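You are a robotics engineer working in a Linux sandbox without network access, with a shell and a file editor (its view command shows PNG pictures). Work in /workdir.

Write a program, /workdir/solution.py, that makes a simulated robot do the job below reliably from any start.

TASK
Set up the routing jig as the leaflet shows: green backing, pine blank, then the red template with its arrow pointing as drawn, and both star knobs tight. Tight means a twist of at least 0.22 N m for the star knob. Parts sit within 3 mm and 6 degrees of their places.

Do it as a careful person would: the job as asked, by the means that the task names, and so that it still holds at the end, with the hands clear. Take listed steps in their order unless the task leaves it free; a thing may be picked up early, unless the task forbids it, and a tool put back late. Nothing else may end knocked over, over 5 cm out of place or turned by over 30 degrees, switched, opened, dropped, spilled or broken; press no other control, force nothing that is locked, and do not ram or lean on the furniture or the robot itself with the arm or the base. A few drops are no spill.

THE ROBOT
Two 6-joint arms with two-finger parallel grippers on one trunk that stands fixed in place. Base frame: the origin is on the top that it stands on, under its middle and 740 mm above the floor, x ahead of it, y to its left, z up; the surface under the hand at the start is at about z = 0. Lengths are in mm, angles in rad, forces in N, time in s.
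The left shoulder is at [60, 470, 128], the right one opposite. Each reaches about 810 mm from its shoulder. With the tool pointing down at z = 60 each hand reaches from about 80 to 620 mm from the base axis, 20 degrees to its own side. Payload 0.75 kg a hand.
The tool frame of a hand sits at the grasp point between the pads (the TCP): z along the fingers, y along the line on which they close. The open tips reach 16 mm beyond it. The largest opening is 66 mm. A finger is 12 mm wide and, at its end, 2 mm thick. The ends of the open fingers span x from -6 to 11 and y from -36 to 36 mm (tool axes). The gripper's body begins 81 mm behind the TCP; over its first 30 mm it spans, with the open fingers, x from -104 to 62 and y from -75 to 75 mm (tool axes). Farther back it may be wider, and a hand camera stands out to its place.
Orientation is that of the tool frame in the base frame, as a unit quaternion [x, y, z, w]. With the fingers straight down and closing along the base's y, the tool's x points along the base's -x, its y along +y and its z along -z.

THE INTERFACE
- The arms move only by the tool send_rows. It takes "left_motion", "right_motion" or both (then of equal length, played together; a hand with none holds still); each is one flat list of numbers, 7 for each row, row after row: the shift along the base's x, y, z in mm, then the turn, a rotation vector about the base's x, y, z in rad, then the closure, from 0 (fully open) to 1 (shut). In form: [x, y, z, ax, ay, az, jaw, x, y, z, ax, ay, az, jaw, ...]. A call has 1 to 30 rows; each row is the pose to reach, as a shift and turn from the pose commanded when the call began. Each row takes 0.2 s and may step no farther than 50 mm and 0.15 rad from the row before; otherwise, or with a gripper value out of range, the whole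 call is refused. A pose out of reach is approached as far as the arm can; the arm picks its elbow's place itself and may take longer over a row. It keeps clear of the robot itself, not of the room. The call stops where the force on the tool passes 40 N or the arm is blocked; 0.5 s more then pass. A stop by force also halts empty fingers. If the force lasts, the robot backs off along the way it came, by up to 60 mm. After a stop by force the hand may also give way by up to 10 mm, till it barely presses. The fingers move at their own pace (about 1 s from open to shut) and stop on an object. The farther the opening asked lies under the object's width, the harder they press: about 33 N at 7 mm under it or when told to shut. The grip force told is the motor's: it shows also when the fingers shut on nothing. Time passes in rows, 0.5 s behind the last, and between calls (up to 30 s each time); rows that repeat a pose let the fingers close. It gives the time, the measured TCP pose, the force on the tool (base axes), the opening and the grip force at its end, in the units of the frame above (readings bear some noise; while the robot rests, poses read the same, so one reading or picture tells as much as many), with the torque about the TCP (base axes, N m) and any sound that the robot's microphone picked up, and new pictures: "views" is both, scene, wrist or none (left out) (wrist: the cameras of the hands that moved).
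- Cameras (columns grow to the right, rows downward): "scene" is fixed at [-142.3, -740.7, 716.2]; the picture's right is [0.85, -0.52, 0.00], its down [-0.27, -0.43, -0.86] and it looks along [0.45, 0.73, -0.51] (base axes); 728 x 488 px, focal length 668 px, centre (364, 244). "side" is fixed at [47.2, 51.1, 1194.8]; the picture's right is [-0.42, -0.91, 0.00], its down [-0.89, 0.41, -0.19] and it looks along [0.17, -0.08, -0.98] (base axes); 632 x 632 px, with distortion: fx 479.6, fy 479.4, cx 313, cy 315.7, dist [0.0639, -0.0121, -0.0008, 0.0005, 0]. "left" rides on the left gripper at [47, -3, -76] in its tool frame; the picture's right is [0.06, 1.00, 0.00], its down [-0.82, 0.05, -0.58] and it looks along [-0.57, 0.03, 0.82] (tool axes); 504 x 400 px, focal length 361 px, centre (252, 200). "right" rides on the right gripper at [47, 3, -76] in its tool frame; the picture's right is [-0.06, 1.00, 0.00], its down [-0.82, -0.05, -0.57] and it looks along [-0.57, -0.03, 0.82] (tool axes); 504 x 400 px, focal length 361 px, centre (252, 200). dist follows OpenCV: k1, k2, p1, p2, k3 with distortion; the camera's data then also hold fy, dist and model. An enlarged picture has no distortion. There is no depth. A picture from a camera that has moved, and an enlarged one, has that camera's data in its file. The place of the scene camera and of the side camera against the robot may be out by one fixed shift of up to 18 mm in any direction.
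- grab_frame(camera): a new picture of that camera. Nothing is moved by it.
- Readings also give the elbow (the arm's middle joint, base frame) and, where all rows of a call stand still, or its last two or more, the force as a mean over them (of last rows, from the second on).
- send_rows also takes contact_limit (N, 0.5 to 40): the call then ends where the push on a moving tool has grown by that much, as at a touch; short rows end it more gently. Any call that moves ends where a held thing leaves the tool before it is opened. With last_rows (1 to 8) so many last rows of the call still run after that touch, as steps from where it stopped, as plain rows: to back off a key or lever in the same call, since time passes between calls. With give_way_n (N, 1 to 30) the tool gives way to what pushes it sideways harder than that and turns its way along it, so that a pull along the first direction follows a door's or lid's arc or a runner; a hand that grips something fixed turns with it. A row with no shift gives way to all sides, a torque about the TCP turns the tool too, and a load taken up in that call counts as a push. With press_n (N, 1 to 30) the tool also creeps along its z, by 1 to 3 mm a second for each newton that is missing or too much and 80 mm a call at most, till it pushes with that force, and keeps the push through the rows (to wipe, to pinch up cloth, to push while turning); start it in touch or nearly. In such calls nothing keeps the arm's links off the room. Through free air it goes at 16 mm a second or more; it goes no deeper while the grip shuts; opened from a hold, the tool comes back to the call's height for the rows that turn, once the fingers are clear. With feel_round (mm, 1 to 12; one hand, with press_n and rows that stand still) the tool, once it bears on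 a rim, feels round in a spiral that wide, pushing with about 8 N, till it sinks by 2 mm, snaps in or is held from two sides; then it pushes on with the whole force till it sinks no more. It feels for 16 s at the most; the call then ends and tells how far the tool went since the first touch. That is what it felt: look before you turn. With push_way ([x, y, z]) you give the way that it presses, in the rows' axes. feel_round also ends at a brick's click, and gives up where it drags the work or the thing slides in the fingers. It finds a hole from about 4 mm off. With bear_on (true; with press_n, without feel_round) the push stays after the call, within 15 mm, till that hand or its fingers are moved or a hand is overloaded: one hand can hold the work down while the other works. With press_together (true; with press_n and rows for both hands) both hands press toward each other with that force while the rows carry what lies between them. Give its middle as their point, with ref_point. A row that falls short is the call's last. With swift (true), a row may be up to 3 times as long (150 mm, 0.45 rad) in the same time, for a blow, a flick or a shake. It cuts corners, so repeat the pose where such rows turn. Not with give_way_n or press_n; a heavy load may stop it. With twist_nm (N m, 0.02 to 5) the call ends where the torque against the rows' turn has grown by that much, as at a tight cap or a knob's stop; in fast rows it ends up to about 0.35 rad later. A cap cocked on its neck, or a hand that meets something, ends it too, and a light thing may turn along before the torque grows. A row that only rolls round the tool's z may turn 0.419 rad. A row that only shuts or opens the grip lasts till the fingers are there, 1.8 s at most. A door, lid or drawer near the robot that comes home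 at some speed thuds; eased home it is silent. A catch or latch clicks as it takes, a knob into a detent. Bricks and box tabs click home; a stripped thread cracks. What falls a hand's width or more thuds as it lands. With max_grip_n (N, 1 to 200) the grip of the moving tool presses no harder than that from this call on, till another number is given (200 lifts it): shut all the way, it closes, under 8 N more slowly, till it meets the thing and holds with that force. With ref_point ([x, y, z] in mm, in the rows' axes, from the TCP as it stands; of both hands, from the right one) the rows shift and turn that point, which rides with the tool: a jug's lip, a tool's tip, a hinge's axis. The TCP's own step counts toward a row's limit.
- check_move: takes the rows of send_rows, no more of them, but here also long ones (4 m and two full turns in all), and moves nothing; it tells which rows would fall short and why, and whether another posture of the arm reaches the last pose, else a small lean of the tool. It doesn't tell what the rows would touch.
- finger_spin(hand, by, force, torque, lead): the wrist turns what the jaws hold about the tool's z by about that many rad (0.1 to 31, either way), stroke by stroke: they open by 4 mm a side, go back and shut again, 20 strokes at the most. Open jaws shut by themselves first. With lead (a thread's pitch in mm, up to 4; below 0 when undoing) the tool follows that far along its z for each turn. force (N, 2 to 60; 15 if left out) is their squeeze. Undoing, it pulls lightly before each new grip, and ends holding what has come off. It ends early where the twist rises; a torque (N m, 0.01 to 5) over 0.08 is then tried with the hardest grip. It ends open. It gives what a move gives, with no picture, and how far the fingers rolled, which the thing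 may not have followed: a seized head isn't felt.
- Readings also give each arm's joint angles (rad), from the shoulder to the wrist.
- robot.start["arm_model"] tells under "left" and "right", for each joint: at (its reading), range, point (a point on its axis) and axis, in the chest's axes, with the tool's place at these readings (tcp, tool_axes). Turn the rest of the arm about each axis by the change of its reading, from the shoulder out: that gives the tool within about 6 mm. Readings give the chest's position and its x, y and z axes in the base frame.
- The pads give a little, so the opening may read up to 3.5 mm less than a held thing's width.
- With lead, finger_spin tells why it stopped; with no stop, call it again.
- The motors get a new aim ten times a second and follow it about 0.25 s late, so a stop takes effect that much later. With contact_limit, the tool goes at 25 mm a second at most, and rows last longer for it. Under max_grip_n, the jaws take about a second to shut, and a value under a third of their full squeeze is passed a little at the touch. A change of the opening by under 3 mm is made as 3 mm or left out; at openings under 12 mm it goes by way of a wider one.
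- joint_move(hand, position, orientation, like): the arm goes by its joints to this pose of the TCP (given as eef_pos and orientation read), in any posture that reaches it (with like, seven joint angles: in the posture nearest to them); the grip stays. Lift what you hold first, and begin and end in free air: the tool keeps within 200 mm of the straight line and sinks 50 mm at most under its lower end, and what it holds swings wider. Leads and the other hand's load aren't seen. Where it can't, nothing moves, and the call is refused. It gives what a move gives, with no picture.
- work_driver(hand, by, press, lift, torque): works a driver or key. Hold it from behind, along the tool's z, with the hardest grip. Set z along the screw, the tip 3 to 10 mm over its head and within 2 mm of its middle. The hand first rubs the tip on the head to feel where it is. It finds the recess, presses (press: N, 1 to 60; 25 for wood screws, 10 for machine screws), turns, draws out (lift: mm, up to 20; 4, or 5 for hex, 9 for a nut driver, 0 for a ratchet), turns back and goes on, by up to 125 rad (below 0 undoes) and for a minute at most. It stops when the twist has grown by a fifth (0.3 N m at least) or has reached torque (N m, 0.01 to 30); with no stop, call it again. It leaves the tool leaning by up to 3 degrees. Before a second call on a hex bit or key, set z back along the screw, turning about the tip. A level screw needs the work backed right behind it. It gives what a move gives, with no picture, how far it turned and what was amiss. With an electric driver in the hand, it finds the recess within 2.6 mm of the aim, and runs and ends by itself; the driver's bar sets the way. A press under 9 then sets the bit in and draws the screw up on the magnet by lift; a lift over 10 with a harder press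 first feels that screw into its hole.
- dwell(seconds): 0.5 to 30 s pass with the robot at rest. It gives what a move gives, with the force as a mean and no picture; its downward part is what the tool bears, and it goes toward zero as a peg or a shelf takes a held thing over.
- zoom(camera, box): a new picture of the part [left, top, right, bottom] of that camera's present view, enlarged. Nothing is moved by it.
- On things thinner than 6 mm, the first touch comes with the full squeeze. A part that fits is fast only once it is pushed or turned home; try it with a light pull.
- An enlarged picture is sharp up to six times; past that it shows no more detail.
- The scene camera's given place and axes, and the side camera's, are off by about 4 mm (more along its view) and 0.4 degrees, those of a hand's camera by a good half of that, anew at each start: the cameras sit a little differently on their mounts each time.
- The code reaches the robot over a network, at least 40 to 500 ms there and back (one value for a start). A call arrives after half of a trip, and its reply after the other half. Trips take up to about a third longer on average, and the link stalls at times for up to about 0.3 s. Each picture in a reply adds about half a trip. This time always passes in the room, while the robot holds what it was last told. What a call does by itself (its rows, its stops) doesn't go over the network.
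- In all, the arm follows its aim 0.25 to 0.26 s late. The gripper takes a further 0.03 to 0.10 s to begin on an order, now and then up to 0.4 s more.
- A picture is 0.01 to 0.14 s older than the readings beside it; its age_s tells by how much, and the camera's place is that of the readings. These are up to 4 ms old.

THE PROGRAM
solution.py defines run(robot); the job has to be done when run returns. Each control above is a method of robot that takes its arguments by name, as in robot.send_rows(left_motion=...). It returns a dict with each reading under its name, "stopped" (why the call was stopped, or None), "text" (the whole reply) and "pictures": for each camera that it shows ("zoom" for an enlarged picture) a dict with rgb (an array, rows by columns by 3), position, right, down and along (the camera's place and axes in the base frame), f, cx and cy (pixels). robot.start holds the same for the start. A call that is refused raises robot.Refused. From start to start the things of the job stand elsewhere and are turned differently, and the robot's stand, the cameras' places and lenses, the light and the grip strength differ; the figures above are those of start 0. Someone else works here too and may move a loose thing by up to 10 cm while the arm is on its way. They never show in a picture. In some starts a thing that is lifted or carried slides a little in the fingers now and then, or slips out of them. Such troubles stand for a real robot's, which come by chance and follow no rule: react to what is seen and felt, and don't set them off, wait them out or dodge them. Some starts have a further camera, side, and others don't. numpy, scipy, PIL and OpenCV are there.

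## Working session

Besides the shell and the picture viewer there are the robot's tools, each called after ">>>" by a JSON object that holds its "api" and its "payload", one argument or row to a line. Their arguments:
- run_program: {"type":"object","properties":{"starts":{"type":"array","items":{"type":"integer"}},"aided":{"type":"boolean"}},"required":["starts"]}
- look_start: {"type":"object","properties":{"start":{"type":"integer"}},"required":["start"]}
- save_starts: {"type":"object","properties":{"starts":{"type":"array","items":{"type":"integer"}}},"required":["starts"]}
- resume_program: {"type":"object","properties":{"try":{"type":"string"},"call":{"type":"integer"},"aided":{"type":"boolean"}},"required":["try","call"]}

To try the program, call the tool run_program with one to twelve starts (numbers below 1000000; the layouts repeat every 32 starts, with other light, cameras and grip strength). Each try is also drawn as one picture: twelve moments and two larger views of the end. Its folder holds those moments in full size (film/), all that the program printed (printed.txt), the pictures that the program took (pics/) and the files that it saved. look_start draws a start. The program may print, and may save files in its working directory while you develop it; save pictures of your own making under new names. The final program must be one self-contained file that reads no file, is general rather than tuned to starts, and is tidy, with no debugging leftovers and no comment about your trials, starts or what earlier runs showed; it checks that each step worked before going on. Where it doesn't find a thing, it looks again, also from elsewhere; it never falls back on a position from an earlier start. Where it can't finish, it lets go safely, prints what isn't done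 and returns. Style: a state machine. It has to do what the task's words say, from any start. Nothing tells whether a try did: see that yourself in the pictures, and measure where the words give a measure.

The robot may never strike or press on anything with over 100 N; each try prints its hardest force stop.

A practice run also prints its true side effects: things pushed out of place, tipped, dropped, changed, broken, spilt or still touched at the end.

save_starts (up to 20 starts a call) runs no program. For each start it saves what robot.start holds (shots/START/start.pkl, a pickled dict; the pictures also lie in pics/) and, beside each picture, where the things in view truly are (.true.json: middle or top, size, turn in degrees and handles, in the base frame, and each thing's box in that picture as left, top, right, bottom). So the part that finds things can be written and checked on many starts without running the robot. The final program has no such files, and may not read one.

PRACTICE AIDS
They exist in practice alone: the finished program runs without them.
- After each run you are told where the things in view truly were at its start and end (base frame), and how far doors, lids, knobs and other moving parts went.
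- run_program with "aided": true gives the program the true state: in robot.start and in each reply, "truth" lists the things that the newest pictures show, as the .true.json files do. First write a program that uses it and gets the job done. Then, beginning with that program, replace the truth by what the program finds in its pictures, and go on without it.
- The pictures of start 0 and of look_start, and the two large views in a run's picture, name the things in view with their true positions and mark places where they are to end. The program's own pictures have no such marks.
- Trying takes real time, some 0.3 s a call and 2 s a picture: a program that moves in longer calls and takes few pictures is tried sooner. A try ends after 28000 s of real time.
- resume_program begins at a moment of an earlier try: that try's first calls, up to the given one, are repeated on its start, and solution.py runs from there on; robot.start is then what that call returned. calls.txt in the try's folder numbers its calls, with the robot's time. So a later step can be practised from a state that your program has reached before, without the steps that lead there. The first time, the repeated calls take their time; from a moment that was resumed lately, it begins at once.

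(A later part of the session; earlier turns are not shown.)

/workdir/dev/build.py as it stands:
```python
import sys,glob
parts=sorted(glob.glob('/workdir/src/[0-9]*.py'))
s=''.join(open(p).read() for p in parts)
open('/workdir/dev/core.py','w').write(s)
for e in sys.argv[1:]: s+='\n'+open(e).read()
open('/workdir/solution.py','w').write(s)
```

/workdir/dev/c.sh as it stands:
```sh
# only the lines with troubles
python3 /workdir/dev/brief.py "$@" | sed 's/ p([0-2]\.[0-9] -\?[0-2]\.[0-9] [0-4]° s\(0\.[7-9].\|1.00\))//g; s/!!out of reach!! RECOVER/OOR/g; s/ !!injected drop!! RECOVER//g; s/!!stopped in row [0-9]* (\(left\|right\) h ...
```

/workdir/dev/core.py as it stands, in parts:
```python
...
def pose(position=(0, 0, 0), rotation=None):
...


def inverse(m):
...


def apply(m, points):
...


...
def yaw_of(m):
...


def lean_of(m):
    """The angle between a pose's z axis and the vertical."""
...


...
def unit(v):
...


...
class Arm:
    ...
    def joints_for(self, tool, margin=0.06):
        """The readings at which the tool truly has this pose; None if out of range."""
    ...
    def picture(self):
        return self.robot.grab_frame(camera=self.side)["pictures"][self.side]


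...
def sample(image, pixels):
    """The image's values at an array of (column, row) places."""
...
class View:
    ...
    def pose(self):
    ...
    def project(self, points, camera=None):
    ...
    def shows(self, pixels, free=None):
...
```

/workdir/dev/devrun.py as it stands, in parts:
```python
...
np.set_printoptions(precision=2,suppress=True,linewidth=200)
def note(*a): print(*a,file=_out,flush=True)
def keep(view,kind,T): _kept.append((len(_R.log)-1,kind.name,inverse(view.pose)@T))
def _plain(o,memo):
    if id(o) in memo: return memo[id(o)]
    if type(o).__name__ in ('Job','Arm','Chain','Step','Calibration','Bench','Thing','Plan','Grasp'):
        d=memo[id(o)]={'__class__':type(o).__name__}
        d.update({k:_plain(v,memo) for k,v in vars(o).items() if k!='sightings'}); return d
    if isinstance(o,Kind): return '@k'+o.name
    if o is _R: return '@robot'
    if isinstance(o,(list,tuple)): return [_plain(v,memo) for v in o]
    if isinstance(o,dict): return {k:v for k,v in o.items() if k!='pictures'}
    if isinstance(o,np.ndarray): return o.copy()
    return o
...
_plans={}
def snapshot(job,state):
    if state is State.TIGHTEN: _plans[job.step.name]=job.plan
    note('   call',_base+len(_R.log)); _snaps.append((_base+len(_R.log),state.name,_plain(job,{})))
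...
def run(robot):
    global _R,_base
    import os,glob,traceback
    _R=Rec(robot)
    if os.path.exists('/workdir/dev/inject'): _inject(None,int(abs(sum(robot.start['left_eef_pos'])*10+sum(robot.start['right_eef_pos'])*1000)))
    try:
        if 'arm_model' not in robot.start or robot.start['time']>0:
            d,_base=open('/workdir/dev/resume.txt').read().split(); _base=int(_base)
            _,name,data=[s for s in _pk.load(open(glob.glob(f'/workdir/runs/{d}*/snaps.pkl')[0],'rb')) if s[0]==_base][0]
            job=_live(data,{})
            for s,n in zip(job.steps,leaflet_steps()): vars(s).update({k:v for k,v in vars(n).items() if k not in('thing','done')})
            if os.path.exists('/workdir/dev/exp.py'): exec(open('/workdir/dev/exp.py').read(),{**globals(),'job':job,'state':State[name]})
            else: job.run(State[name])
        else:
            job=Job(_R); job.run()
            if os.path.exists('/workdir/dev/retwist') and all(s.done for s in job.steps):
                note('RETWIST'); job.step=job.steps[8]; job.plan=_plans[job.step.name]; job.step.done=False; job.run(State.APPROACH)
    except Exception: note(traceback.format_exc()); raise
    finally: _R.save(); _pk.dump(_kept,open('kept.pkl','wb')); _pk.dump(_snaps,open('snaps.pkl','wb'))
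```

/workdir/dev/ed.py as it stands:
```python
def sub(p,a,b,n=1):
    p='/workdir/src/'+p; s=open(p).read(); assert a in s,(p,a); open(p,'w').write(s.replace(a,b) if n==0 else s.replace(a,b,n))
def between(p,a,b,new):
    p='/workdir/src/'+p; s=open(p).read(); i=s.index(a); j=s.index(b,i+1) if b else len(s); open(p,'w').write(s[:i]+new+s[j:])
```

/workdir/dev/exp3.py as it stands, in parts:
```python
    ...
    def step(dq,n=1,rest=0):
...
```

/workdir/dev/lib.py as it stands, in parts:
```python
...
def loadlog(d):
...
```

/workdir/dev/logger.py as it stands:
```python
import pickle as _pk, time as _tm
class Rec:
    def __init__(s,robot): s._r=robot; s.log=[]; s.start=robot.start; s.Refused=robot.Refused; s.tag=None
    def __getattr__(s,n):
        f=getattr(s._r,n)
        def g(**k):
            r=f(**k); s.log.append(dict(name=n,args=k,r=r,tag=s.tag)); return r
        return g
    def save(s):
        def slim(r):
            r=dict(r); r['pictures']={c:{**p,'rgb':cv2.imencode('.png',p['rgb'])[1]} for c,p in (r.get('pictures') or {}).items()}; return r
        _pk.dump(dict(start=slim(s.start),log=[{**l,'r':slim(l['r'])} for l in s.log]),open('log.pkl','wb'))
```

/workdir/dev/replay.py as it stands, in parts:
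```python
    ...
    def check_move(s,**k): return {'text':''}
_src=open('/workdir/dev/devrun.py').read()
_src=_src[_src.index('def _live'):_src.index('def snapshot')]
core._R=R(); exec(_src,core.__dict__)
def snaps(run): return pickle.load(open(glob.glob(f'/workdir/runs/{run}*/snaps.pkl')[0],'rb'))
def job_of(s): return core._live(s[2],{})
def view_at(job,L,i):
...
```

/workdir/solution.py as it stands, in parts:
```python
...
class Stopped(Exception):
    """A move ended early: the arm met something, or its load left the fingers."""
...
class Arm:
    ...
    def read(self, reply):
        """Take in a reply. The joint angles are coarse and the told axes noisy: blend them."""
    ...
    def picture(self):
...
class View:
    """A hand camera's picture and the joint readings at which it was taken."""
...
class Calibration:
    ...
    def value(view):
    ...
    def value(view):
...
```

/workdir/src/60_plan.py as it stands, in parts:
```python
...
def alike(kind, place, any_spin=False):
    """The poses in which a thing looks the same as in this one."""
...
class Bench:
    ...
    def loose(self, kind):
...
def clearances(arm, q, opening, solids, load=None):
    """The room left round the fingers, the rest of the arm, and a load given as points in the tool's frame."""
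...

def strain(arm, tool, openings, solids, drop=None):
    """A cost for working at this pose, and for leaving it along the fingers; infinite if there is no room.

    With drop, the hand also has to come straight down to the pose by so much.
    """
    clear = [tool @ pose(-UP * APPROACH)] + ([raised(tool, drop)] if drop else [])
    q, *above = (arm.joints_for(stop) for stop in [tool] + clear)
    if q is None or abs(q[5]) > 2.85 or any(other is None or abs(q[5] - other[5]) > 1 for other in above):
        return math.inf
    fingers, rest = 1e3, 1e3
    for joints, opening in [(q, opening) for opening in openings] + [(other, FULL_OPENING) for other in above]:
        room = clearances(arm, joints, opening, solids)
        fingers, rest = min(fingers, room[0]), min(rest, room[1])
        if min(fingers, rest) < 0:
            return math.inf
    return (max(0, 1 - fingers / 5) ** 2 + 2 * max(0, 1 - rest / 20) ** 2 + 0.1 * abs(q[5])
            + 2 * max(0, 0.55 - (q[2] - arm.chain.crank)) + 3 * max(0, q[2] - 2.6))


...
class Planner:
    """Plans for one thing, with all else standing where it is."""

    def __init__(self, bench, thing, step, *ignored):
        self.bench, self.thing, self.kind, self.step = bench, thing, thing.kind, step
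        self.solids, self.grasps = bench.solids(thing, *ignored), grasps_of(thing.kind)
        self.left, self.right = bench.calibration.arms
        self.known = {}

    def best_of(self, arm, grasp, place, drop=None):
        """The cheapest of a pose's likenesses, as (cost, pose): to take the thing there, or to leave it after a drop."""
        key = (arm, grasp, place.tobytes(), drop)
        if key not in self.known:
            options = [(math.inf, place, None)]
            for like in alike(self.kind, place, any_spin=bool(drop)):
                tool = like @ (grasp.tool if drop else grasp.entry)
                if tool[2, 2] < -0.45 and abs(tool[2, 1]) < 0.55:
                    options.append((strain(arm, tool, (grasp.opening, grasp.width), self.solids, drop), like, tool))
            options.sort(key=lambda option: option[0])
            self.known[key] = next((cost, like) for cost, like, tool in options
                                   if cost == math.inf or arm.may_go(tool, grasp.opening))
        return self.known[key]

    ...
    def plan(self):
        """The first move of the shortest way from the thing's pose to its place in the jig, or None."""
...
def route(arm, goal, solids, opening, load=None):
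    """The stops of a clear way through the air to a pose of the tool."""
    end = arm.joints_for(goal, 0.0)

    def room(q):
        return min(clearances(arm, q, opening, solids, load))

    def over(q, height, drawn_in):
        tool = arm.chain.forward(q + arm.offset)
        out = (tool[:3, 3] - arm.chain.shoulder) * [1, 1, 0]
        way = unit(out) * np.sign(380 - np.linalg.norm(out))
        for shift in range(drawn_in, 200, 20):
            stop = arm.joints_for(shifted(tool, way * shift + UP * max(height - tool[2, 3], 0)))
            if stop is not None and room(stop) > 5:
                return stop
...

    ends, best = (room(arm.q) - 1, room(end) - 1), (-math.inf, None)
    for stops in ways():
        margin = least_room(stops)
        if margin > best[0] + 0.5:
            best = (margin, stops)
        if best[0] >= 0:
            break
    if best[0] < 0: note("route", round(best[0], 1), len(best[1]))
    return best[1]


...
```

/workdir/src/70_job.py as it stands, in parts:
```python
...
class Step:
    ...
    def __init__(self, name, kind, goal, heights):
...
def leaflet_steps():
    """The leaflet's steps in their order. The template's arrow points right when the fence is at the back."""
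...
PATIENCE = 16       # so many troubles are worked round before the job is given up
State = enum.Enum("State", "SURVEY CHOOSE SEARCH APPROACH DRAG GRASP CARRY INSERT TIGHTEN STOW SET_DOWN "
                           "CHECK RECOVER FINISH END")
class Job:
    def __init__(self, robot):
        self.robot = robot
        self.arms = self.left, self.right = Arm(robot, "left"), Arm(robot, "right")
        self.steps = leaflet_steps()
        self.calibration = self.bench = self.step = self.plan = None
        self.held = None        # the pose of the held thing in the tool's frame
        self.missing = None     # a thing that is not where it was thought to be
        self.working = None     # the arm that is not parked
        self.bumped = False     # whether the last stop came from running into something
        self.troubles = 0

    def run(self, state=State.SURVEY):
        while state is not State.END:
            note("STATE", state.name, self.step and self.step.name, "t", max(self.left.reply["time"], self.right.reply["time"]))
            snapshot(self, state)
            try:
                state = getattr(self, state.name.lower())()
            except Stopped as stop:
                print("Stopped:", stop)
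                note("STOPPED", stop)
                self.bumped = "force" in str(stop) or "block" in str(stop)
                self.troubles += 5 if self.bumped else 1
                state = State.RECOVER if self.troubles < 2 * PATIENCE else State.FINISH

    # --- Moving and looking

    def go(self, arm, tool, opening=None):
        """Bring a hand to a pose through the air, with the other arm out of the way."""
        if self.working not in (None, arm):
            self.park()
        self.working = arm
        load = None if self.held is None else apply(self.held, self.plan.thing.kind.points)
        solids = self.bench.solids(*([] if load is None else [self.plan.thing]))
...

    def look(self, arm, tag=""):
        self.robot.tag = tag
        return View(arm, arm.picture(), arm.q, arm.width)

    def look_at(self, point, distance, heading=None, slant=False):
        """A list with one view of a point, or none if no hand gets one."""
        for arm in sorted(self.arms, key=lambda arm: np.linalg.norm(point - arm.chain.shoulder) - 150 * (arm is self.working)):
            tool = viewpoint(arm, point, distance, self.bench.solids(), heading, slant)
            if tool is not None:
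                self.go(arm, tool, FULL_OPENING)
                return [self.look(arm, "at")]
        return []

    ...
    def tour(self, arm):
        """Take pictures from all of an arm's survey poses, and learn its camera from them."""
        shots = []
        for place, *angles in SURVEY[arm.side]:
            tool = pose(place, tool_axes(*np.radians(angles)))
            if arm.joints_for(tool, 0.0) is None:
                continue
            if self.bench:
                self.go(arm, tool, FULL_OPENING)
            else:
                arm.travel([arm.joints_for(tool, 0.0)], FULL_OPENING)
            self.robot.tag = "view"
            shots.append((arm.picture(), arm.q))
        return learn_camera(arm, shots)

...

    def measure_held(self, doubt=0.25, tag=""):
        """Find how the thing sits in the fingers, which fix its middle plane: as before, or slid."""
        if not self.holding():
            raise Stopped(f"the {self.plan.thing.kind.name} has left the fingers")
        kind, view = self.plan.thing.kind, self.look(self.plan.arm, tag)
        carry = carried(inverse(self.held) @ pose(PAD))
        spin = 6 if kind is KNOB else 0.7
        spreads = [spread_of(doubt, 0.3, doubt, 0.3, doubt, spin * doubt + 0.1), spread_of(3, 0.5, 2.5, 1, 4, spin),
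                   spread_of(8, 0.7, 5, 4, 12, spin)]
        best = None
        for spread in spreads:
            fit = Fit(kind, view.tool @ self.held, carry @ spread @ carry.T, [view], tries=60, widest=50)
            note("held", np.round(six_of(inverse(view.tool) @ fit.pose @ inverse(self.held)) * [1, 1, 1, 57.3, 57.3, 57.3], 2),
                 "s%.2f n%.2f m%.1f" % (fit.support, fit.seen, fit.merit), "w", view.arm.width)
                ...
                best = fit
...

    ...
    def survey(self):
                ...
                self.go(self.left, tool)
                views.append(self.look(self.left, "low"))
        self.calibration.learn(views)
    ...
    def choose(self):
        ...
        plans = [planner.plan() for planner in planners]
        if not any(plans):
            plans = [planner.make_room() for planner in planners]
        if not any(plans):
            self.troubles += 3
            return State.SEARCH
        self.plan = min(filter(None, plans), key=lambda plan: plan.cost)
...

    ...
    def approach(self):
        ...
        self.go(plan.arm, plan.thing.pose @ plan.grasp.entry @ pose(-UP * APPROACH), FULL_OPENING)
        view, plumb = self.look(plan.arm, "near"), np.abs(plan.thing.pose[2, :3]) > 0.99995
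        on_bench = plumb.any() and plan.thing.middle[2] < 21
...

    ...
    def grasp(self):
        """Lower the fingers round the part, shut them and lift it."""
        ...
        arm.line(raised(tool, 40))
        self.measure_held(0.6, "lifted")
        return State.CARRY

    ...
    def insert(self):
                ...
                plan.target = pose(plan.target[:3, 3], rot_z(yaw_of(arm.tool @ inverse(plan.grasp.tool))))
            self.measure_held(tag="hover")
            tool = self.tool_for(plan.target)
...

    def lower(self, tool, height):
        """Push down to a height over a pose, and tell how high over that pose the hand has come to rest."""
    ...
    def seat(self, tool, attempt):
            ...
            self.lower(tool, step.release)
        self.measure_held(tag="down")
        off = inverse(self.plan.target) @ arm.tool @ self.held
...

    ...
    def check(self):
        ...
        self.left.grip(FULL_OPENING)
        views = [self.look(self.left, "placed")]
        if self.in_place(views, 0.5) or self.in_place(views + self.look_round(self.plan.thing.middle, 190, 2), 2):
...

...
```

View /workdir/tmp/show.png

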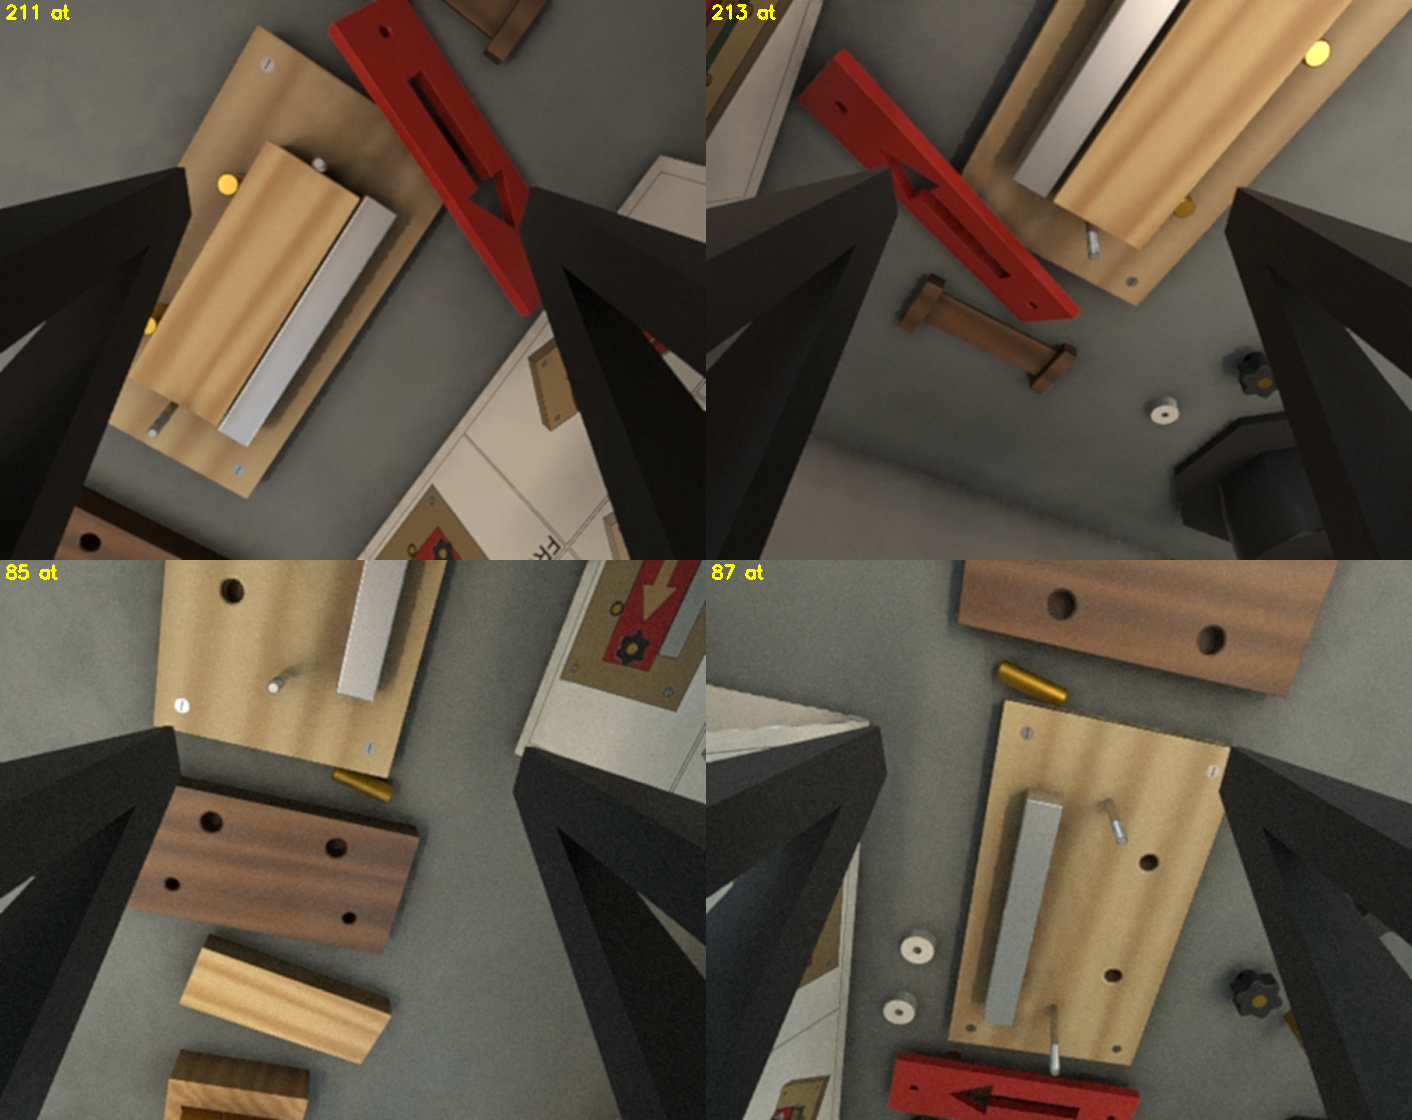

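```bash
cd /workdir/dev; cat > an63.py <<'E'
from replay import *; import time,sys
run=sys.argv[1]; S=snaps(run)
SS=[i for i,s in enumerate(S) if s[1]=='SEARCH']
s=S[SS[int(sys.argv[2])]+1]; job=job_of(s); print(s[1],job.step.name)
for t in job.bench.things: print(t.kind.name,t.loose,np.round(t.middle),round(yaw_of(t.pose)*57.3),round(lean_of(t.pose)*57.3))
print('base',job.calibration.base[:3,3])
th=job.bench.loose(job.step.kind)[0]; P=Planner(job.bench,th,job.step); print(np.round(th.pose,2))
rows=[]
for arm in job.arms:
  for g in P.grasps:
    for like in alike(th.kind,th.pose):
        tool=like@g.entry
        if tool[2,2]<-0.45 and abs(tool[2,1])<0.65:
            q=arm.joints_for(tool)
            if q is None: continue
            c=np.min([clearances(arm,q,o,P.solids)[:2] for o in (g.opening,g.width)],0)
            rows.append((min(c),arm.side,g.width,round(g.cost,1),np.round(c,1),np.round(tool[:3,2],2),np.round(tool[:3,1],2),round(q[5],1),strain(arm,tool,(g.opening,g.width),P.solids)))
rows.sort(key=lambda r:-r[0])
for r in rows[:8]: print(*r[1:])
E
python3 an63.py 032_start123 1; python3 an63.py 032_start125 2; sed -n 262,275p ../src/60_plan.py
```

```text
CHOOSE right peg
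leaflet False [554. 311. 135.] -1 60
holder False [344.  -8.  10.] 0 0
fence False [371. 196.  24.] -90 0
template rest False [342. 376.   7.] -2 0
peg False [298. 241.  24.] 0 0
template True [342. 375.  17.] -2 0
backing True [372. 491.   6.] 141 0
blank True [ 377. -120.   10.] 168 0
collar True [434. 252.   5.] 0 0
collar True [441. 309.   5.] 0 0
knob True [191. 237.  12.] 1 0
knob True [135. 154.  12.] 32 0
peg True [391.  62.   6.] 78 90
base [333.06 196.17  18.  ]
[[  0.    -0.21  -0.98 371.79]
 [  0.    -0.98   0.21  66.54]
 [ -1.    -0.    -0.     6.  ]
 [  0.     0.     0.     1.  ]]
right 40 7.5 [-2.  35.3] [ 0.04  0.17 -0.98] [ 0.98 -0.21  0.  ] 2.8 inf
left 40 7.5 [-2.  35.3] [ 0.04  0.17 -0.98] [ 0.98 -0.21  0.  ] -0.8 inf
left 40 7.2 [-2.7 22. ] [ 0. -0. -1.] [ 0.98 -0.21  0.  ] -0.9 inf
left 40 7.5 [-3.5 30.4] [ 0.04  0.17 -0.98] [-0.98  0.21 -0.  ] 2.3 inf
right 40 7.5 [-3.5 30.4] [ 0.04  0.17 -0.98] [-0.98  0.21 -0.  ] -0.3 inf
left 40 7.9 [-3.6 41.1] [ 0.08  0.37 -0.93] [-0.98  0.21 -0.  ] 2.4 inf
right 40 7.9 [-3.6 41.1] [ 0.08  0.37 -0.93] [-0.98  0.21 -0.  ] -0.4 inf
right 40 6.7 [-4.  42.4] [ 0.08  0.37 -0.93] [-0.98  0.21 -0.  ] -0.4 inf
CHOOSE template
leaflet False [618. 232. 134.] -1 61
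holder False [422.  17.  10.] 1 0
backing False [381. 247.  24.] -90 0
blank False [381. 247.  40.] -90 0
fence False [420. 247.  24.] -90 0
peg False [346. 292.  24.] 0 0
template rest False [376. 459.   6.] -2 0
peg False [346. 202.  24.] 0 0
collar True [217. 452.   5.] 0 0
collar True [572. 587.   5.] 0 0
knob True [290. -39.  12.] 3 0
knob True [190. 374.  12.] 19 0
template True [445. 376.  18.] -21 33
base [381.5  247.31  18.  ]
[[  0.93   0.3    0.2  445.44]
 [ -0.36   0.78   0.5  378.06]
 [ -0.    -0.54   0.84  21.53]
 [  0.     0.     0.     1.  ]]
left 54.0 2.9 [-2.3 29.4] [-0.18 -0.45 -0.88] [ 0.32  0.82 -0.48] -0.6 inf
left 54.0 2.9 [-2.3 38.9] [-0.18 -0.45 -0.88] [-0.32 -0.82  0.48] 2.5 inf
left 54.0 2.0 [-2.4 14.7] [-0.18 -0.45 -0.88] [ 0.32  0.82 -0.48] -0.6 inf
left 54.0 2.0 [-2.4 41.5] [-0.18 -0.45 -0.88] [-0.32 -0.82  0.48] 2.6 inf
left 54.0 2.9 [-2.5 -0. ] [-0.18 -0.45 -0.88] [ 0.32  0.82 -0.48] -0.5 inf
left 54.0 2.9 [-2.5 45.7] [-0.18 -0.45 -0.88] [-0.32 -0.82  0.48] 2.6 inf
left 54.0 5.0 [-2.5 19.1] [-0.41 -0.34 -0.85] [ 0.33  0.81 -0.48] -0.5 inf
left 54.0 7.3 [-2.5  8.5] [-0.75 -0.08 -0.66] [-0.36 -0.79  0.5 ] 2.7 inf
            i = np.argmax(worth)
            for yaw in yaws:
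                place = self.kind.resting(rot_z(yaw) @ turn, grid[i])
                gap = sides.distance(apply(place, self.kind.points)).min()
                if gap > 10:
                    options.append((worth[i] + min(gap, 40), place))
            worth[np.linalg.norm(grid - grid[i], axis=1) < 35] = -math.inf
        spots = [place for _, place in sorted(options, key=lambda option: -option[0])]
        if self.kind in BOARDS:
            tops = [raised(thing.pose, self.kind.height) for thing in self.bench.things if thing.kind is HOLDER]
            spots += [top for top in tops if sides.distance(apply(raised(top, 4), self.kind.points)).min() > 3]
        return spots

    def by_way_of(self, start, turn, onward):
```

```bash
cd /workdir; cat > tmp/e1.py <<'E'
from ed import *
sub('60_plan.py','''def strain(arm, tool, openings, solids, drop=None):''','''def strain(arm, tool, openings, solids, drop=None, brush=0.0):''')
sub('60_plan.py','''    With drop, the hand also has to come straight down to the pose by so much.
''','''    With drop, the hand also has to come straight down to the pose by so much.
    With brush, the fingers may lack so much room: the soft arm gives way.
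''')
sub('60_plan.py','''min(fingers, room[0]), min(rest''','''min(fingers, room[0] + brush), min(rest''')
sub('60_plan.py','''    def __init__(self, bench, thing, step, *ignored):
        self.bench, self.thing, self.kind, self.step = bench, thing, thing.kind, step
''','''    def __init__(self, bench, thing, step, *ignored, brush=0.0):
        self.bench, self.thing, self.kind, self.step, self.brush = bench, thing, thing.kind, step, brush
''')
sub('60_plan.py','''            options = [(math.inf, place, None)]
''','''            options, brush = [(math.inf, place, None)], self.brush * (place is self.thing.pose)
''')
sub('60_plan.py','''                    options.append((strain(arm, tool, (grasp.opening, grasp.width), self.solids, drop), like, tool))
''','''                    cost = strain(arm, tool, (grasp.opening, grasp.width), self.solids, drop, brush)
                    options.append((cost, like, tool))
''')
sub('70_job.py','''        if not any(plans):
            self.troubles += 3
''','''        if not any(plans):
            plans = [Planner(self.bench, thing, self.step, brush=3.5).plan() for thing in things]
        if not any(plans):
            self.troubles += 3
''')
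E
PYTHONPATH=dev python3 tmp/e1.py; python3 dev/build.py dev/logger.py dev/devrun.py; echo "032_start125 214" > dev/resume.txt; sed -n 236,240p runs/032_start125*/out.txt; sed -n 97,101p runs/032_start123*/out.txt; ls runs | grep 032_start12[35]
```

```text
STATE CHOOSE template t 351.2
   call 214
STATE SEARCH template t 351.2
   call 214
stock backing [] []
STATE CHOOSE left peg t 207.1
   call 116
STATE SEARCH right peg t 207.1
   call 116
route -2.5 1
032_start123
032_start125
```

>>> {"api": "resume_program", "payload": {
  "try": "032_start125",
  "call": 214
}}

```text
start 125: the program ran to its end; ended at 830 s after 336 calls; force stops 0; side effects: none; picture: runs/033_start125/film.png
truly, at the start (base frame, mm): aluminum fence middle [415.0, 8.0, 27.0], turned -100.0 degrees; fiberboard backing middle [346.0, 547.0, 6.0], turned 12.0 degrees; pine blank middle [206.0, 67.0, 10.0], turned 13.0 degrees; arrow template middle [383.0, 457.0, 16.0], turned -2.0 degrees; stop peg middle [294.0, 216.0, 20.0], turned 156.0 degrees; spacer collar middle [225.0, 451.0, 5.0], turned 26.0 degrees; stop peg middle [257.0, 292.0, 20.0], turned 69.0 degrees; spacer collar middle [475.0, 375.0, 5.0], turned 50.0 degrees; star knob middle [198.0, 373.0, 12.0], turned -102.0 degrees; star knob middle [296.0, -42.0, 12.0], turned 3.0 degrees; lantern roof middle [378.0, -355.0, 165.0], turned -90.0 degrees; amber pane middle [378.0, -401.0, 78.0], turned 0.0 degrees; lantern frame middle [378.0, -355.0, 76.0], turned -90.0 degrees; scrap tray middle [408.0, -590.0, 13.0], turned -90.0 degrees; lantern leaflet middle [642.0, -505.0, 133.0], turned -90.0 degrees; template rest middle [383.0, 457.0, 6.0], turned -2.0 degrees
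truly, at the end (base frame, mm): aluminum fence middle [427.0, 245.0, 25.0], turned -90.0 degrees; fiberboard backing middle [388.0, 246.0, 24.0], turned -90.0 degrees; pine blank middle [387.0, 247.0, 39.0], turned -90.0 degrees; arrow template middle [388.0, 245.0, 53.0], turned -90.0 degrees; stop peg middle [353.0, 200.0, 24.0], turned 149.0 degrees; spacer collar middle [388.0, 166.0, 62.0], turned -9.0 degrees; stop peg middle [353.0, 290.0, 24.0], turned 126.0 degrees; spacer collar middle [388.0, 325.0, 62.0], turned -23.0 degrees; star knob middle [388.0, 165.0, 79.0], turned 22.0 degrees; star knob middle [388.0, 324.0, 79.0], turned 157.0 degrees; thumb nut middle [332.0, -309.0, 149.0], turned -90.0 degrees; lantern roof middle [378.0, -355.0, 165.0], turned -90.0 degrees; thumb nut middle [424.0, -401.0, 149.0], turned -90.0 degrees; amber pane middle [332.0, -355.0, 78.0], turned -90.0 degrees; lantern frame middle [378.0, -355.0, 76.0], turned -90.0 degrees; template rest middle [383.0, 457.0, 6.0], turned -2.0 degrees
The jig is set up.
```

```bash
cd /workdir; W=900 sh dev/c.sh 033_start125; grep -n "STATE\|plan\|shut\|align\|STOPPED" runs/033_start125/out.txt | sed -n 1,22p | cut -c1-150; echo "032_start123 116" > dev/resume.txt
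```

```text
== 033_start125
 430 left collar: near(s0 2.1) SEARCH <col 572 586 5 0> r1
 493 right collar: near(s0 1.6) SEARCH <col 558 371 48 88> near(s0 1.9) SEARCH <kno 290 -40 12 0> <col 217 452 5 0> r-1
1:STATE CHOOSE template t 351.2
3:plan left 10.94 False [446. 378.  21.] [-3.3  0.   8.8] [230. 150.   8.]
4:STATE APPROACH template t 351.2
7:STATE GRASP template t 354.9
9:align 1 [-0.15 -1.41 -0.41] 1.39 [1. 0. 0.]
10:align 1 [ 0.42 -0.45  1.24] 0.61 [-2.  0.  1.]
11:shut 53.6 [ 0.77  0.87 -1.05  0.03 -0.02 -0.13]
15:STATE CARRY template t 363.2
17:STATE SET_DOWN template t 373.6
22:align 1 [-2.87 -1.48 -0.47] 3.24 [-1.  0. -0.]
24:STATE CHOOSE template t 380.2
26:plan left 0.87 True [227. 149.  11.] [-3.3  0.   8.8] [382. 247.  57.]
27:STATE APPROACH template t 380.2
30:STATE GRASP template t 381.6
32:align 0 [-0.35  0.76  0.49] 0.82 [-0.  2. -1.]
33:align 1 [-0.39 -0.19 -0.4 ] 0.44 [-1.  1. -1.]
34:shut 53.3 [-0.19 -0.24  0.3  -0.04  0.16 -0.23]
38:STATE CARRY template t 388.7
40:STATE INSERT template t 396.8
45:align 7 [-0.66  0.95 -0.94] 1.32 [-1.  1. -2.]
52:STATE CHECK template t 428.6
55:STATE CHOOSE template t 429.8
```

>>> {"api": "resume_program", "payload": {
  "try": "032_start123",
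  "call": 116
}}

```text
start 123: the program ran to its end; ended at 743 s after 313 calls; force stops 0; side effects: none; picture: runs/034_start123/film.png
truly, at the start (base frame, mm): aluminum fence middle [173.0, -3.0, 18.0], turned -46.0 degrees; fiberboard backing middle [379.0, 490.0, 6.0], turned 140.0 degrees; pine blank middle [380.0, -122.0, 10.0], turned -12.0 degrees; arrow template middle [348.0, 375.0, 16.0], turned -2.0 degrees; stop peg middle [362.0, 43.0, 20.0], turned -19.0 degrees; spacer collar middle [447.0, 308.0, 5.0], turned -146.0 degrees; stop peg middle [150.0, 263.0, 20.0], turned 141.0 degrees; spacer collar middle [439.0, 250.0, 5.0], turned -151.0 degrees; star knob middle [197.0, 237.0, 12.0], turned -120.0 degrees; star knob middle [140.0, 154.0, 12.0], turned -148.0 degrees; thumb nut middle [374.0, -451.0, 149.0], turned -90.0 degrees; lantern roof middle [328.0, -405.0, 165.0], turned -90.0 degrees; thumb nut middle [282.0, -359.0, 149.0], turned -90.0 degrees; amber pane middle [328.0, -359.0, 78.0], turned -180.0 degrees; amber pane middle [282.0, -405.0, 78.0], turned -90.0 degrees; lantern frame middle [328.0, -405.0, 76.0], turned -90.0 degrees
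truly, at the end (base frame, mm): aluminum fence middle [377.0, 195.0, 25.0], turned -90.0 degrees; fiberboard backing middle [338.0, 194.0, 24.0], turned 90.0 degrees; pine blank middle [338.0, 195.0, 39.0], turned 90.0 degrees; arrow template middle [338.0, 195.0, 53.0], turned -90.0 degrees; stop peg middle [303.0, 150.0, 24.0], turned 120.0 degrees; spacer collar middle [338.0, 116.0, 62.0], turned -38.0 degrees; stop peg middle [303.0, 240.0, 24.0], turned 161.0 degrees; spacer collar middle [338.0, 274.0, 62.0], turned -31.0 degrees; star knob middle [338.0, 275.0, 79.0], turned 18.0 degrees; star knob middle [338.0, 116.0, 79.0], turned -39.0 degrees; thumb nut middle [282.0, -359.0, 149.0], turned -90.0 degrees; lantern roof middle [328.0, -405.0, 165.0], turned -90.0 degrees; thumb nut middle [374.0, -451.0, 149.0], turned -90.0 degrees; amber pane middle [282.0, -405.0, 78.0], turned -90.0 degrees; amber pane middle [328.0, -359.0, 78.0], turned -180.0 degrees; lantern frame middle [328.0, -405.0, 76.0], turned -90.0 degrees
The jig is set up.
```

```bash
cd /workdir/dev; cat > an64.py <<'E'
from replay import *; import sys,os
ims=[]; seen=set()
for d in sorted(glob.glob('/workdir/runs/0*'),reverse=True):
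    run=os.path.basename(d); n=int(run.split('start')[1].split('_')[0])
    if n%32 in seen or not os.path.exists(d+'/snaps.pkl'): continue
    try:
        S=snaps(run)
        if S[0][0]!=0 or len(S)<2: continue
        L=loadlog(run); job=job_of(S[1]); T=job.bench.things[0].pose
        u,v=np.meshgrid(np.linspace(205,0,190),np.linspace(148,-20,156))
        P=apply(T,np.dstack([v,u,0*u])); best=None
        u,v=np.meshgrid(np.linspace(210,-210,300),np.linspace(148,-148,210)); P=apply(T,np.dstack([v,u,0*u]))
        acc=np.zeros(P.shape[:2]+(3,)); far=np.full(P.shape[:2],1e9)
        for i,l in enumerate(L['log'][:S[1][0]]):
            if l['name']=='grab_frame':
                V=view_at(job,L,i); px=V.project(P); ok=V.shows(px)&(apply(inverse(V.pose),P)[...,2]>50)
                dd=np.linalg.norm(P-V.pose[:3,3],axis=2); dd=dd/np.abs(unit(P-V.pose[:3,3])@T[:3,2]); ok&=dd<far
                acc[ok]=sample(V.rgb,px)[ok]; far[ok]=dd[ok]
        im=acc[...,::-1].clip(0,255).astype(np.uint8).copy(); cv2.putText(im,str(n%32),(3,205),0,.6,(255,0,255),2); ims.append((n%32,im)); seen.add(n%32)
    except Exception as e: print(run,repr(e)[:60])
ims=[i for _,i in sorted(ims,key=lambda a:a[0])]; print(sorted(set(range(32))-seen))
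while len(ims)%6: ims.append(ims[0]*0)
cv2.imwrite('/workdir/tmp/show.png',np.vstack([np.hstack(ims[i:i+6]) for i in range(0,len(ims),6)]))
E
python3 an64.py | tail -n 5
```

```text
[]
```

View /workdir/tmp/show.png

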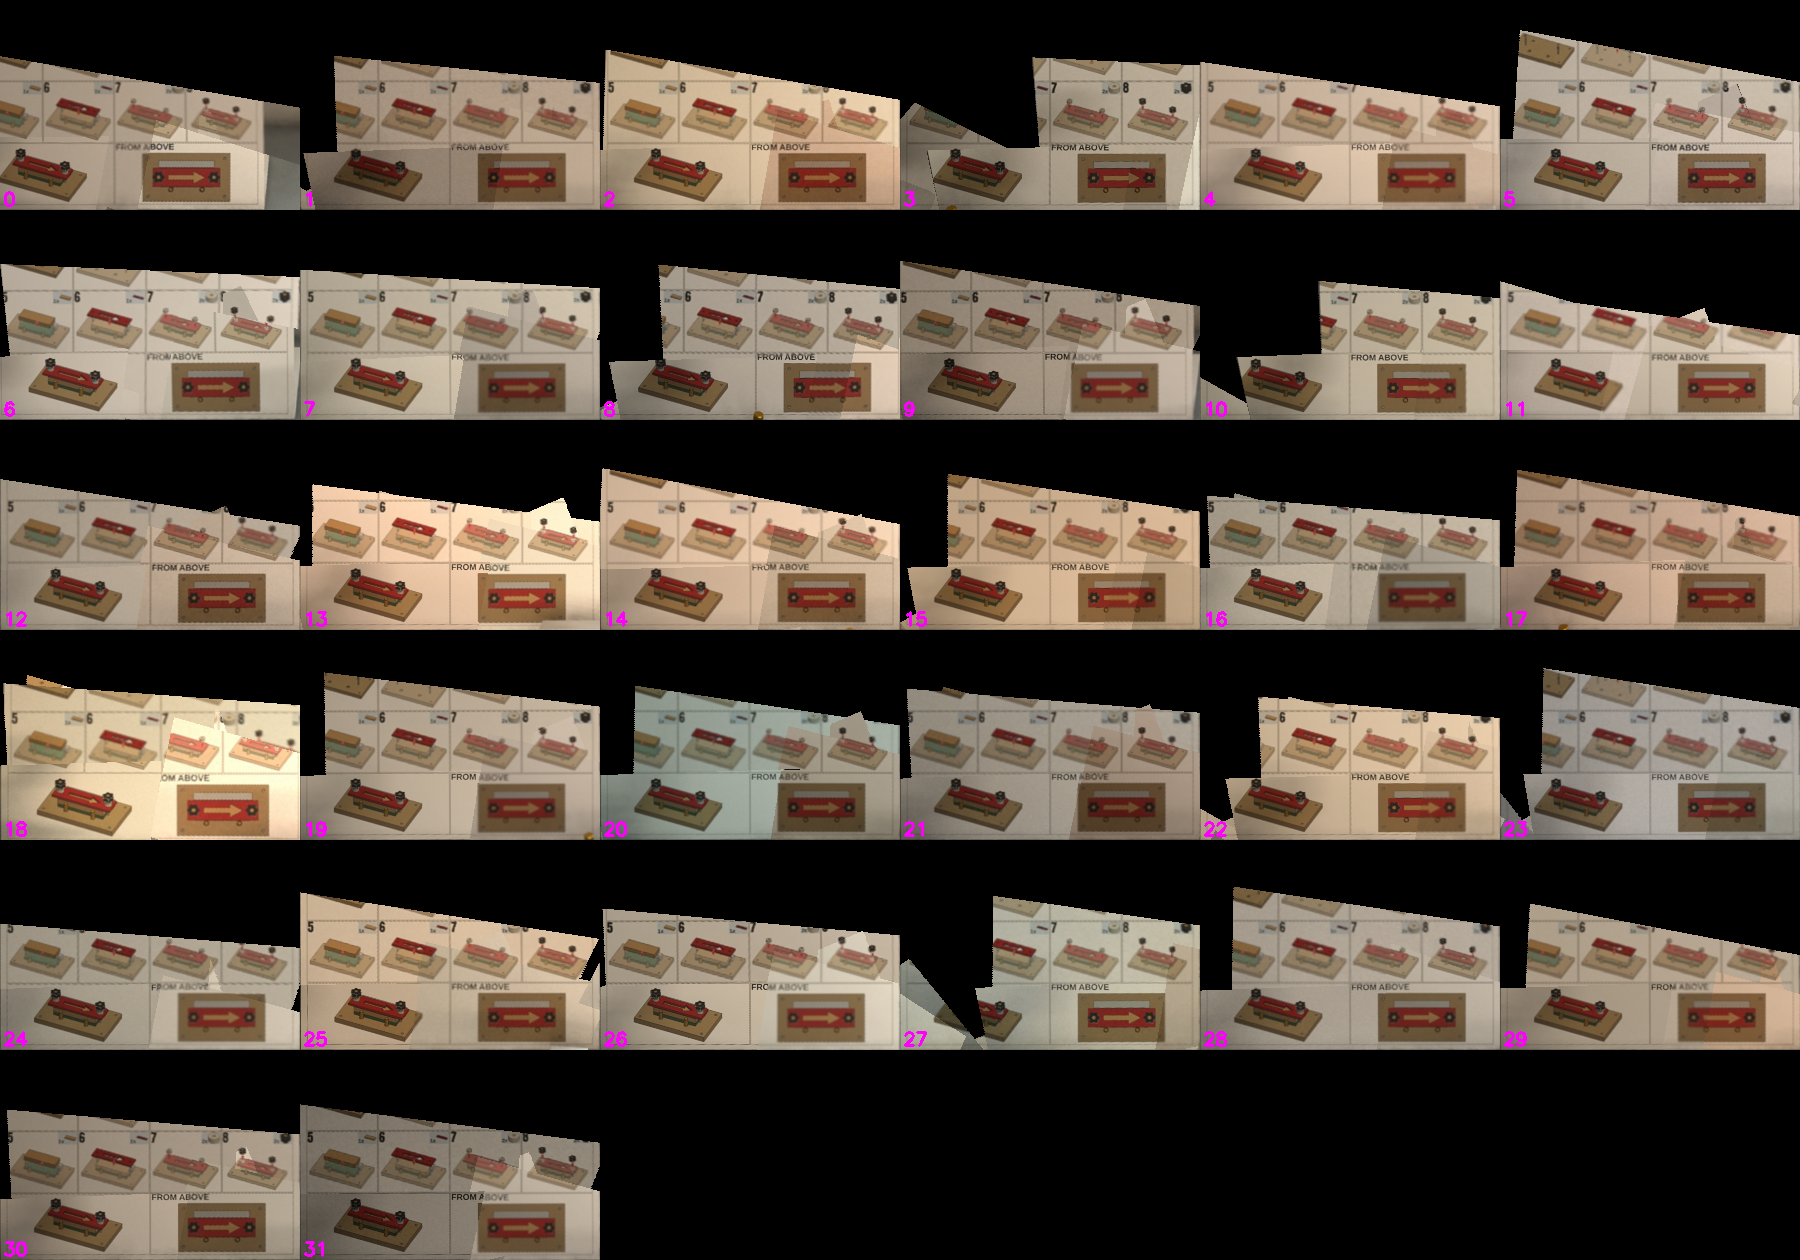

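```bash
cd /workdir; cp -r src tmp/src_ctx8; cat > tmp/e1.py <<'E'
from ed import *
J='70_job.py'
between(J,'''    def run(self, state=State.SURVEY):''','''    # --- Moving and looking''','''    def run(self):
        while self.state is not State.END:
            snapshot(self)
            try:
                self.state = getattr(self, self.state.name.lower())()
            except Exception as stop:       # whatever has gone wrong, the hand is brought clear
                print("Stopped:", stop)
                note("STOPPED", stop)
                self.bumped = "force" in str(stop) or "block" in str(stop)
                self.troubles += 5 if self.bumped or not isinstance(stop, Stopped) else 1
                self.state = State.RECOVER if self.troubles < 2 * PATIENCE else State.FINISH

''')
sub(J,'''        self.steps = leaflet_steps()
''','''        self.state, self.steps = State.SURVEY, leaflet_steps()
''')
sub(J,'''    def look(self, arm, tag=""):
        self.robot.tag = tag
        return View(arm, arm.picture(), arm.q, arm.width)
''','''    @staticmethod
    def look(arm):
        return View(arm, arm.picture(), arm.q, arm.width)
''')
sub(J,'self.look(arm, "at")','self.look(arm)')
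sub(J,'''            self.robot.tag = "view"
''','')
sub(J,'def measure_held(self, doubt=0.25, tag=""):','def measure_held(self, doubt=0.25):')
sub(J,'self.look(self.plan.arm, tag)','self.look(self.plan.arm)')
sub(J,'self.look(self.left, "low")','self.look(self.left)')
sub(J,'self.look(plan.arm, "near")','self.look(plan.arm)')
sub(J,'self.measure_held(0.6, "lifted")','self.measure_held(0.6)')
sub(J,'self.measure_held(tag="hover")','self.measure_held()',0)
sub(J,'self.measure_held(tag="down")','self.measure_held()')
sub(J,'self.look(self.left, "placed")','self.look(self.left)')
sub(J,'''        except Stopped as stop:
            print("Stopped:", stop)
        undone''','''        except Exception as stop:
            print("Stopped:", stop)
        undone''')
sub('60_plan.py','''    end = arm.joints_for(goal, 0.0)

''','''    end = arm.joints_for(goal, 0.0)
    if end is None:
        raise Stopped("out of reach")

''')
sub('60_plan.py','''    if best[0] < 0: note("route", round(best[0], 1), len(best[1]))
''','''    note(*(("route", round(best[0], 1), len(best[1])) if best[0] < 0 else ()))
''')
E
cat dev/ed.py; PYTHONPATH=dev python3 tmp/e1.py
python3 - <<'E'
p='/workdir/dev/devrun.py'; s=open(p).read()
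s=s.replace('''def note(*a): print(*a,file=_out,flush=True)''','''def note(*a):
    if a: print(*a,file=_out,flush=True)
    if a[:1]==('STOPPED',) and not isinstance(a[1],Stopped):
        import traceback; print('Traceback',traceback.format_exc(),file=_out,flush=True)''')
s=s.replace('''def snapshot(job,state):
''','''def snapshot(job):
    state=job.state; note("STATE", state.name, job.step and job.step.name, "t", max(job.left.reply["time"], job.right.reply["time"]))
''')
s=s.replace("else: job.run(State[name])","else: job.state=State[name]; job.run()").replace("job.run(State.APPROACH)","job.state=State.APPROACH; job.run()")
s=s.replace("    if isinstance(o,Kind): return '@k'+o.name\n","    if isinstance(o,Kind): return '@k'+o.name\n    if isinstance(o,State): return None\n")
open(p,'w').write(s)
p='/workdir/dev/logger.py'; s=open(p).read()
s=s.replace("tag=s.tag)","tag=_tag())")
s=s.replace("class Rec:","""import sys as _sys
def _tag():
    f=_sys._getframe(); T=dict(tour='view',look_at='at',survey='low',approach='near',grasp='lifted',seat='down',insert='hover',set_down='hover',check='placed')
    while f:
        if f.f_code.co_name in T: return T[f.f_code.co_name]
        f=f.f_back
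class Rec:""")
open(p,'w').write(s)
E
cat > dev/final.py <<'E'
# writes the final program: the sources without the development hooks
import ast,glob,sys,re
s=''.join(open(p).read() for p in sorted(glob.glob('/workdir/src/[0-9]*.py'))); drop=set()
for n in ast.walk(ast.parse(s)):
    if isinstance(n,ast.Expr) and isinstance(n.value,ast.Call) and getattr(n.value.func,'id','') in('note','keep','snapshot'):
        drop|=set(range(n.lineno,n.end_lineno+1))
s=''.join(l for i,l in enumerate(s.splitlines(True),1) if i not in drop)
tree=ast.parse(s); open(sys.argv[1] if len(sys.argv)>1 else '/workdir/solution.py','w').write(s)
print(len(s.splitlines()),'lines; long:',[(i,len(l)) for i,l in enumerate(s.splitlines(),1) if len(l)>120])
loads={n.id for n in ast.walk(tree) if isinstance(n,ast.Name) and isinstance(n.ctx,ast.Load)}|{n.attr for n in ast.walk(tree) if isinstance(n,ast.Attribute) and isinstance(n.ctx,ast.Load)}
defs={n.name for n in ast.walk(tree) if isinstance(n,(ast.FunctionDef,ast.ClassDef))}|{n.id for n in ast.walk(tree) if isinstance(n,ast.Name) and isinstance(n.ctx,ast.Store)}|{n.attr for n in ast.walk(tree) if isinstance(n,ast.Attribute) and isinstance(n.ctx,ast.Store)}|{a.asname or a.name for n in ast.walk(tree) if isinstance(n,(ast.Import,ast.ImportFrom)) for a in n.names}
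print('never read:',sorted(defs-loads))
for f in ast.walk(tree):
    if isinstance(f,ast.FunctionDef):
        st={n.id for n in ast.walk(f) if isinstance(n,ast.Name) and isinstance(n.ctx,ast.Store)}|{a.arg for a in f.args.args+f.args.kwonlyargs}
        un=st-{n.id for n in ast.walk(f) if isinstance(n,ast.Name) and isinstance(n.ctx,ast.Load)}-{'_','self'}
        if un: print('unused in',f.name,un)
import builtins
print('undefined:',sorted({n.id for n in ast.walk(tree) if isinstance(n,ast.Name)}-defs-set(dir(builtins))-{a.arg for n in ast.walk(tree) if isinstance(n,ast.arguments) for a in n.args+n.kwonlyargs+[x for x in (n.vararg,n.kwarg) if x]}-{n.name for n in ast.walk(tree) if isinstance(n,ast.ExceptHandler)}))
E
python3 dev/final.py tmp/final.py; awk 'length>120{print NR": "$0}' tmp/final.py
```

```text
def sub(p,a,b,n=1):
    p='/workdir/src/'+p; s=open(p).read(); assert a in s,(p,a); open(p,'w').write(s.replace(a,b) if n==0 else s.replace(a,b,n))
def between(p,a,b,new):
    p='/workdir/src/'+p; s=open(p).read(); i=s.index(a); j=s.index(b,i+1) if b else len(s); open(p,'w').write(s[:i]+new+s[j:])
2079 lines; long: [(297, 121), (730, 121), (797, 126), (801, 127), (1241, 128), (1243, 123), (1245, 127), (1354, 121), (1381, 121), (1528, 123), (1552, 126), (1663, 127), (1855, 124), (2055, 127)]
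never read: ['_', '__init__', 'approach', 'check', 'finish', 'insert', 'recover', 'search', 'set_down', 'stow', 'survey', 'tighten']
unused in edges {'eye'}
undefined: []
297:         self.press([shifted(self.command, shift * t) for t in np.r_[0, 0, 0, np.arange(1, count + 1) / count, 1]], force)
730:     corners = np.array([rot_z(rad(turn + angle))[:, 0] * radius for turn in range(0, 360, 60) for angle, radius in LOBE])
797:               [Prism(circle(11, count=40), -10, 0), Mark(circle(3.3, count=20), 0), Mark(circle(3.3, count=20), -10, way=-1)],
801:              Silhouette(Prism(circle(HUB_RADIUS), -24, -STAR_HEIGHT, 0.5), in_knob), Mark(circle(3.1, count=16), -24, way=-1)],
1241:         for pitch, deep, back in itertools.product((0, 10, -10, 20, -20, 30, -30, 40, -40, 50, -50, 60, -60), (0, 1), (0, 3.5)):
1243:                 grasps.append(Grasp(abs(pitch) / 20 + deep / 2 + back / 4, (0, 0, -depths[deep]), tool_axes(0, rad(pitch)),
1245:         grasps += [Grasp(4 + abs(pitch - 90) / 30, kind.middle, tool_axes(0, rad(pitch * way)), kind.size[0], pad=PAD + UP * 3)
1354:         """The cheapest of a pose's likenesses, as (cost, pose): to take the thing there, or to leave it after a drop."""
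1381:                         best = Plan(cost, arm, self.thing, seen_as, grasp, target @ inverse(release) @ left_as, installs)
1528:             yield [over(arm.q, height, 0), np.r_[roomy[:5], arm.q[5]], np.r_[roomy[:5], end[5]], over(end, height, 0), end]
1552:         if min(clearances(arm, q, FULL_OPENING, solids)) > 15 and not solids.hide((tool @ arm.mount)[:3, 3], point + UP * 25):
1663:         for arm in sorted(self.arms, key=lambda arm: np.linalg.norm(point - arm.chain.shoulder) - 150 * (arm is self.working)):
1855:         fit = Fit(kind, plan.thing.pose, spread_of(*shifts, *turns[:2], 12 if kind is KNOB else turns[2]), [view], tries=40)
2055:             return State.CHECK if self.plan.installs and over_place and self.step.kind is not KNOB else self.give_up_for_lost()
```

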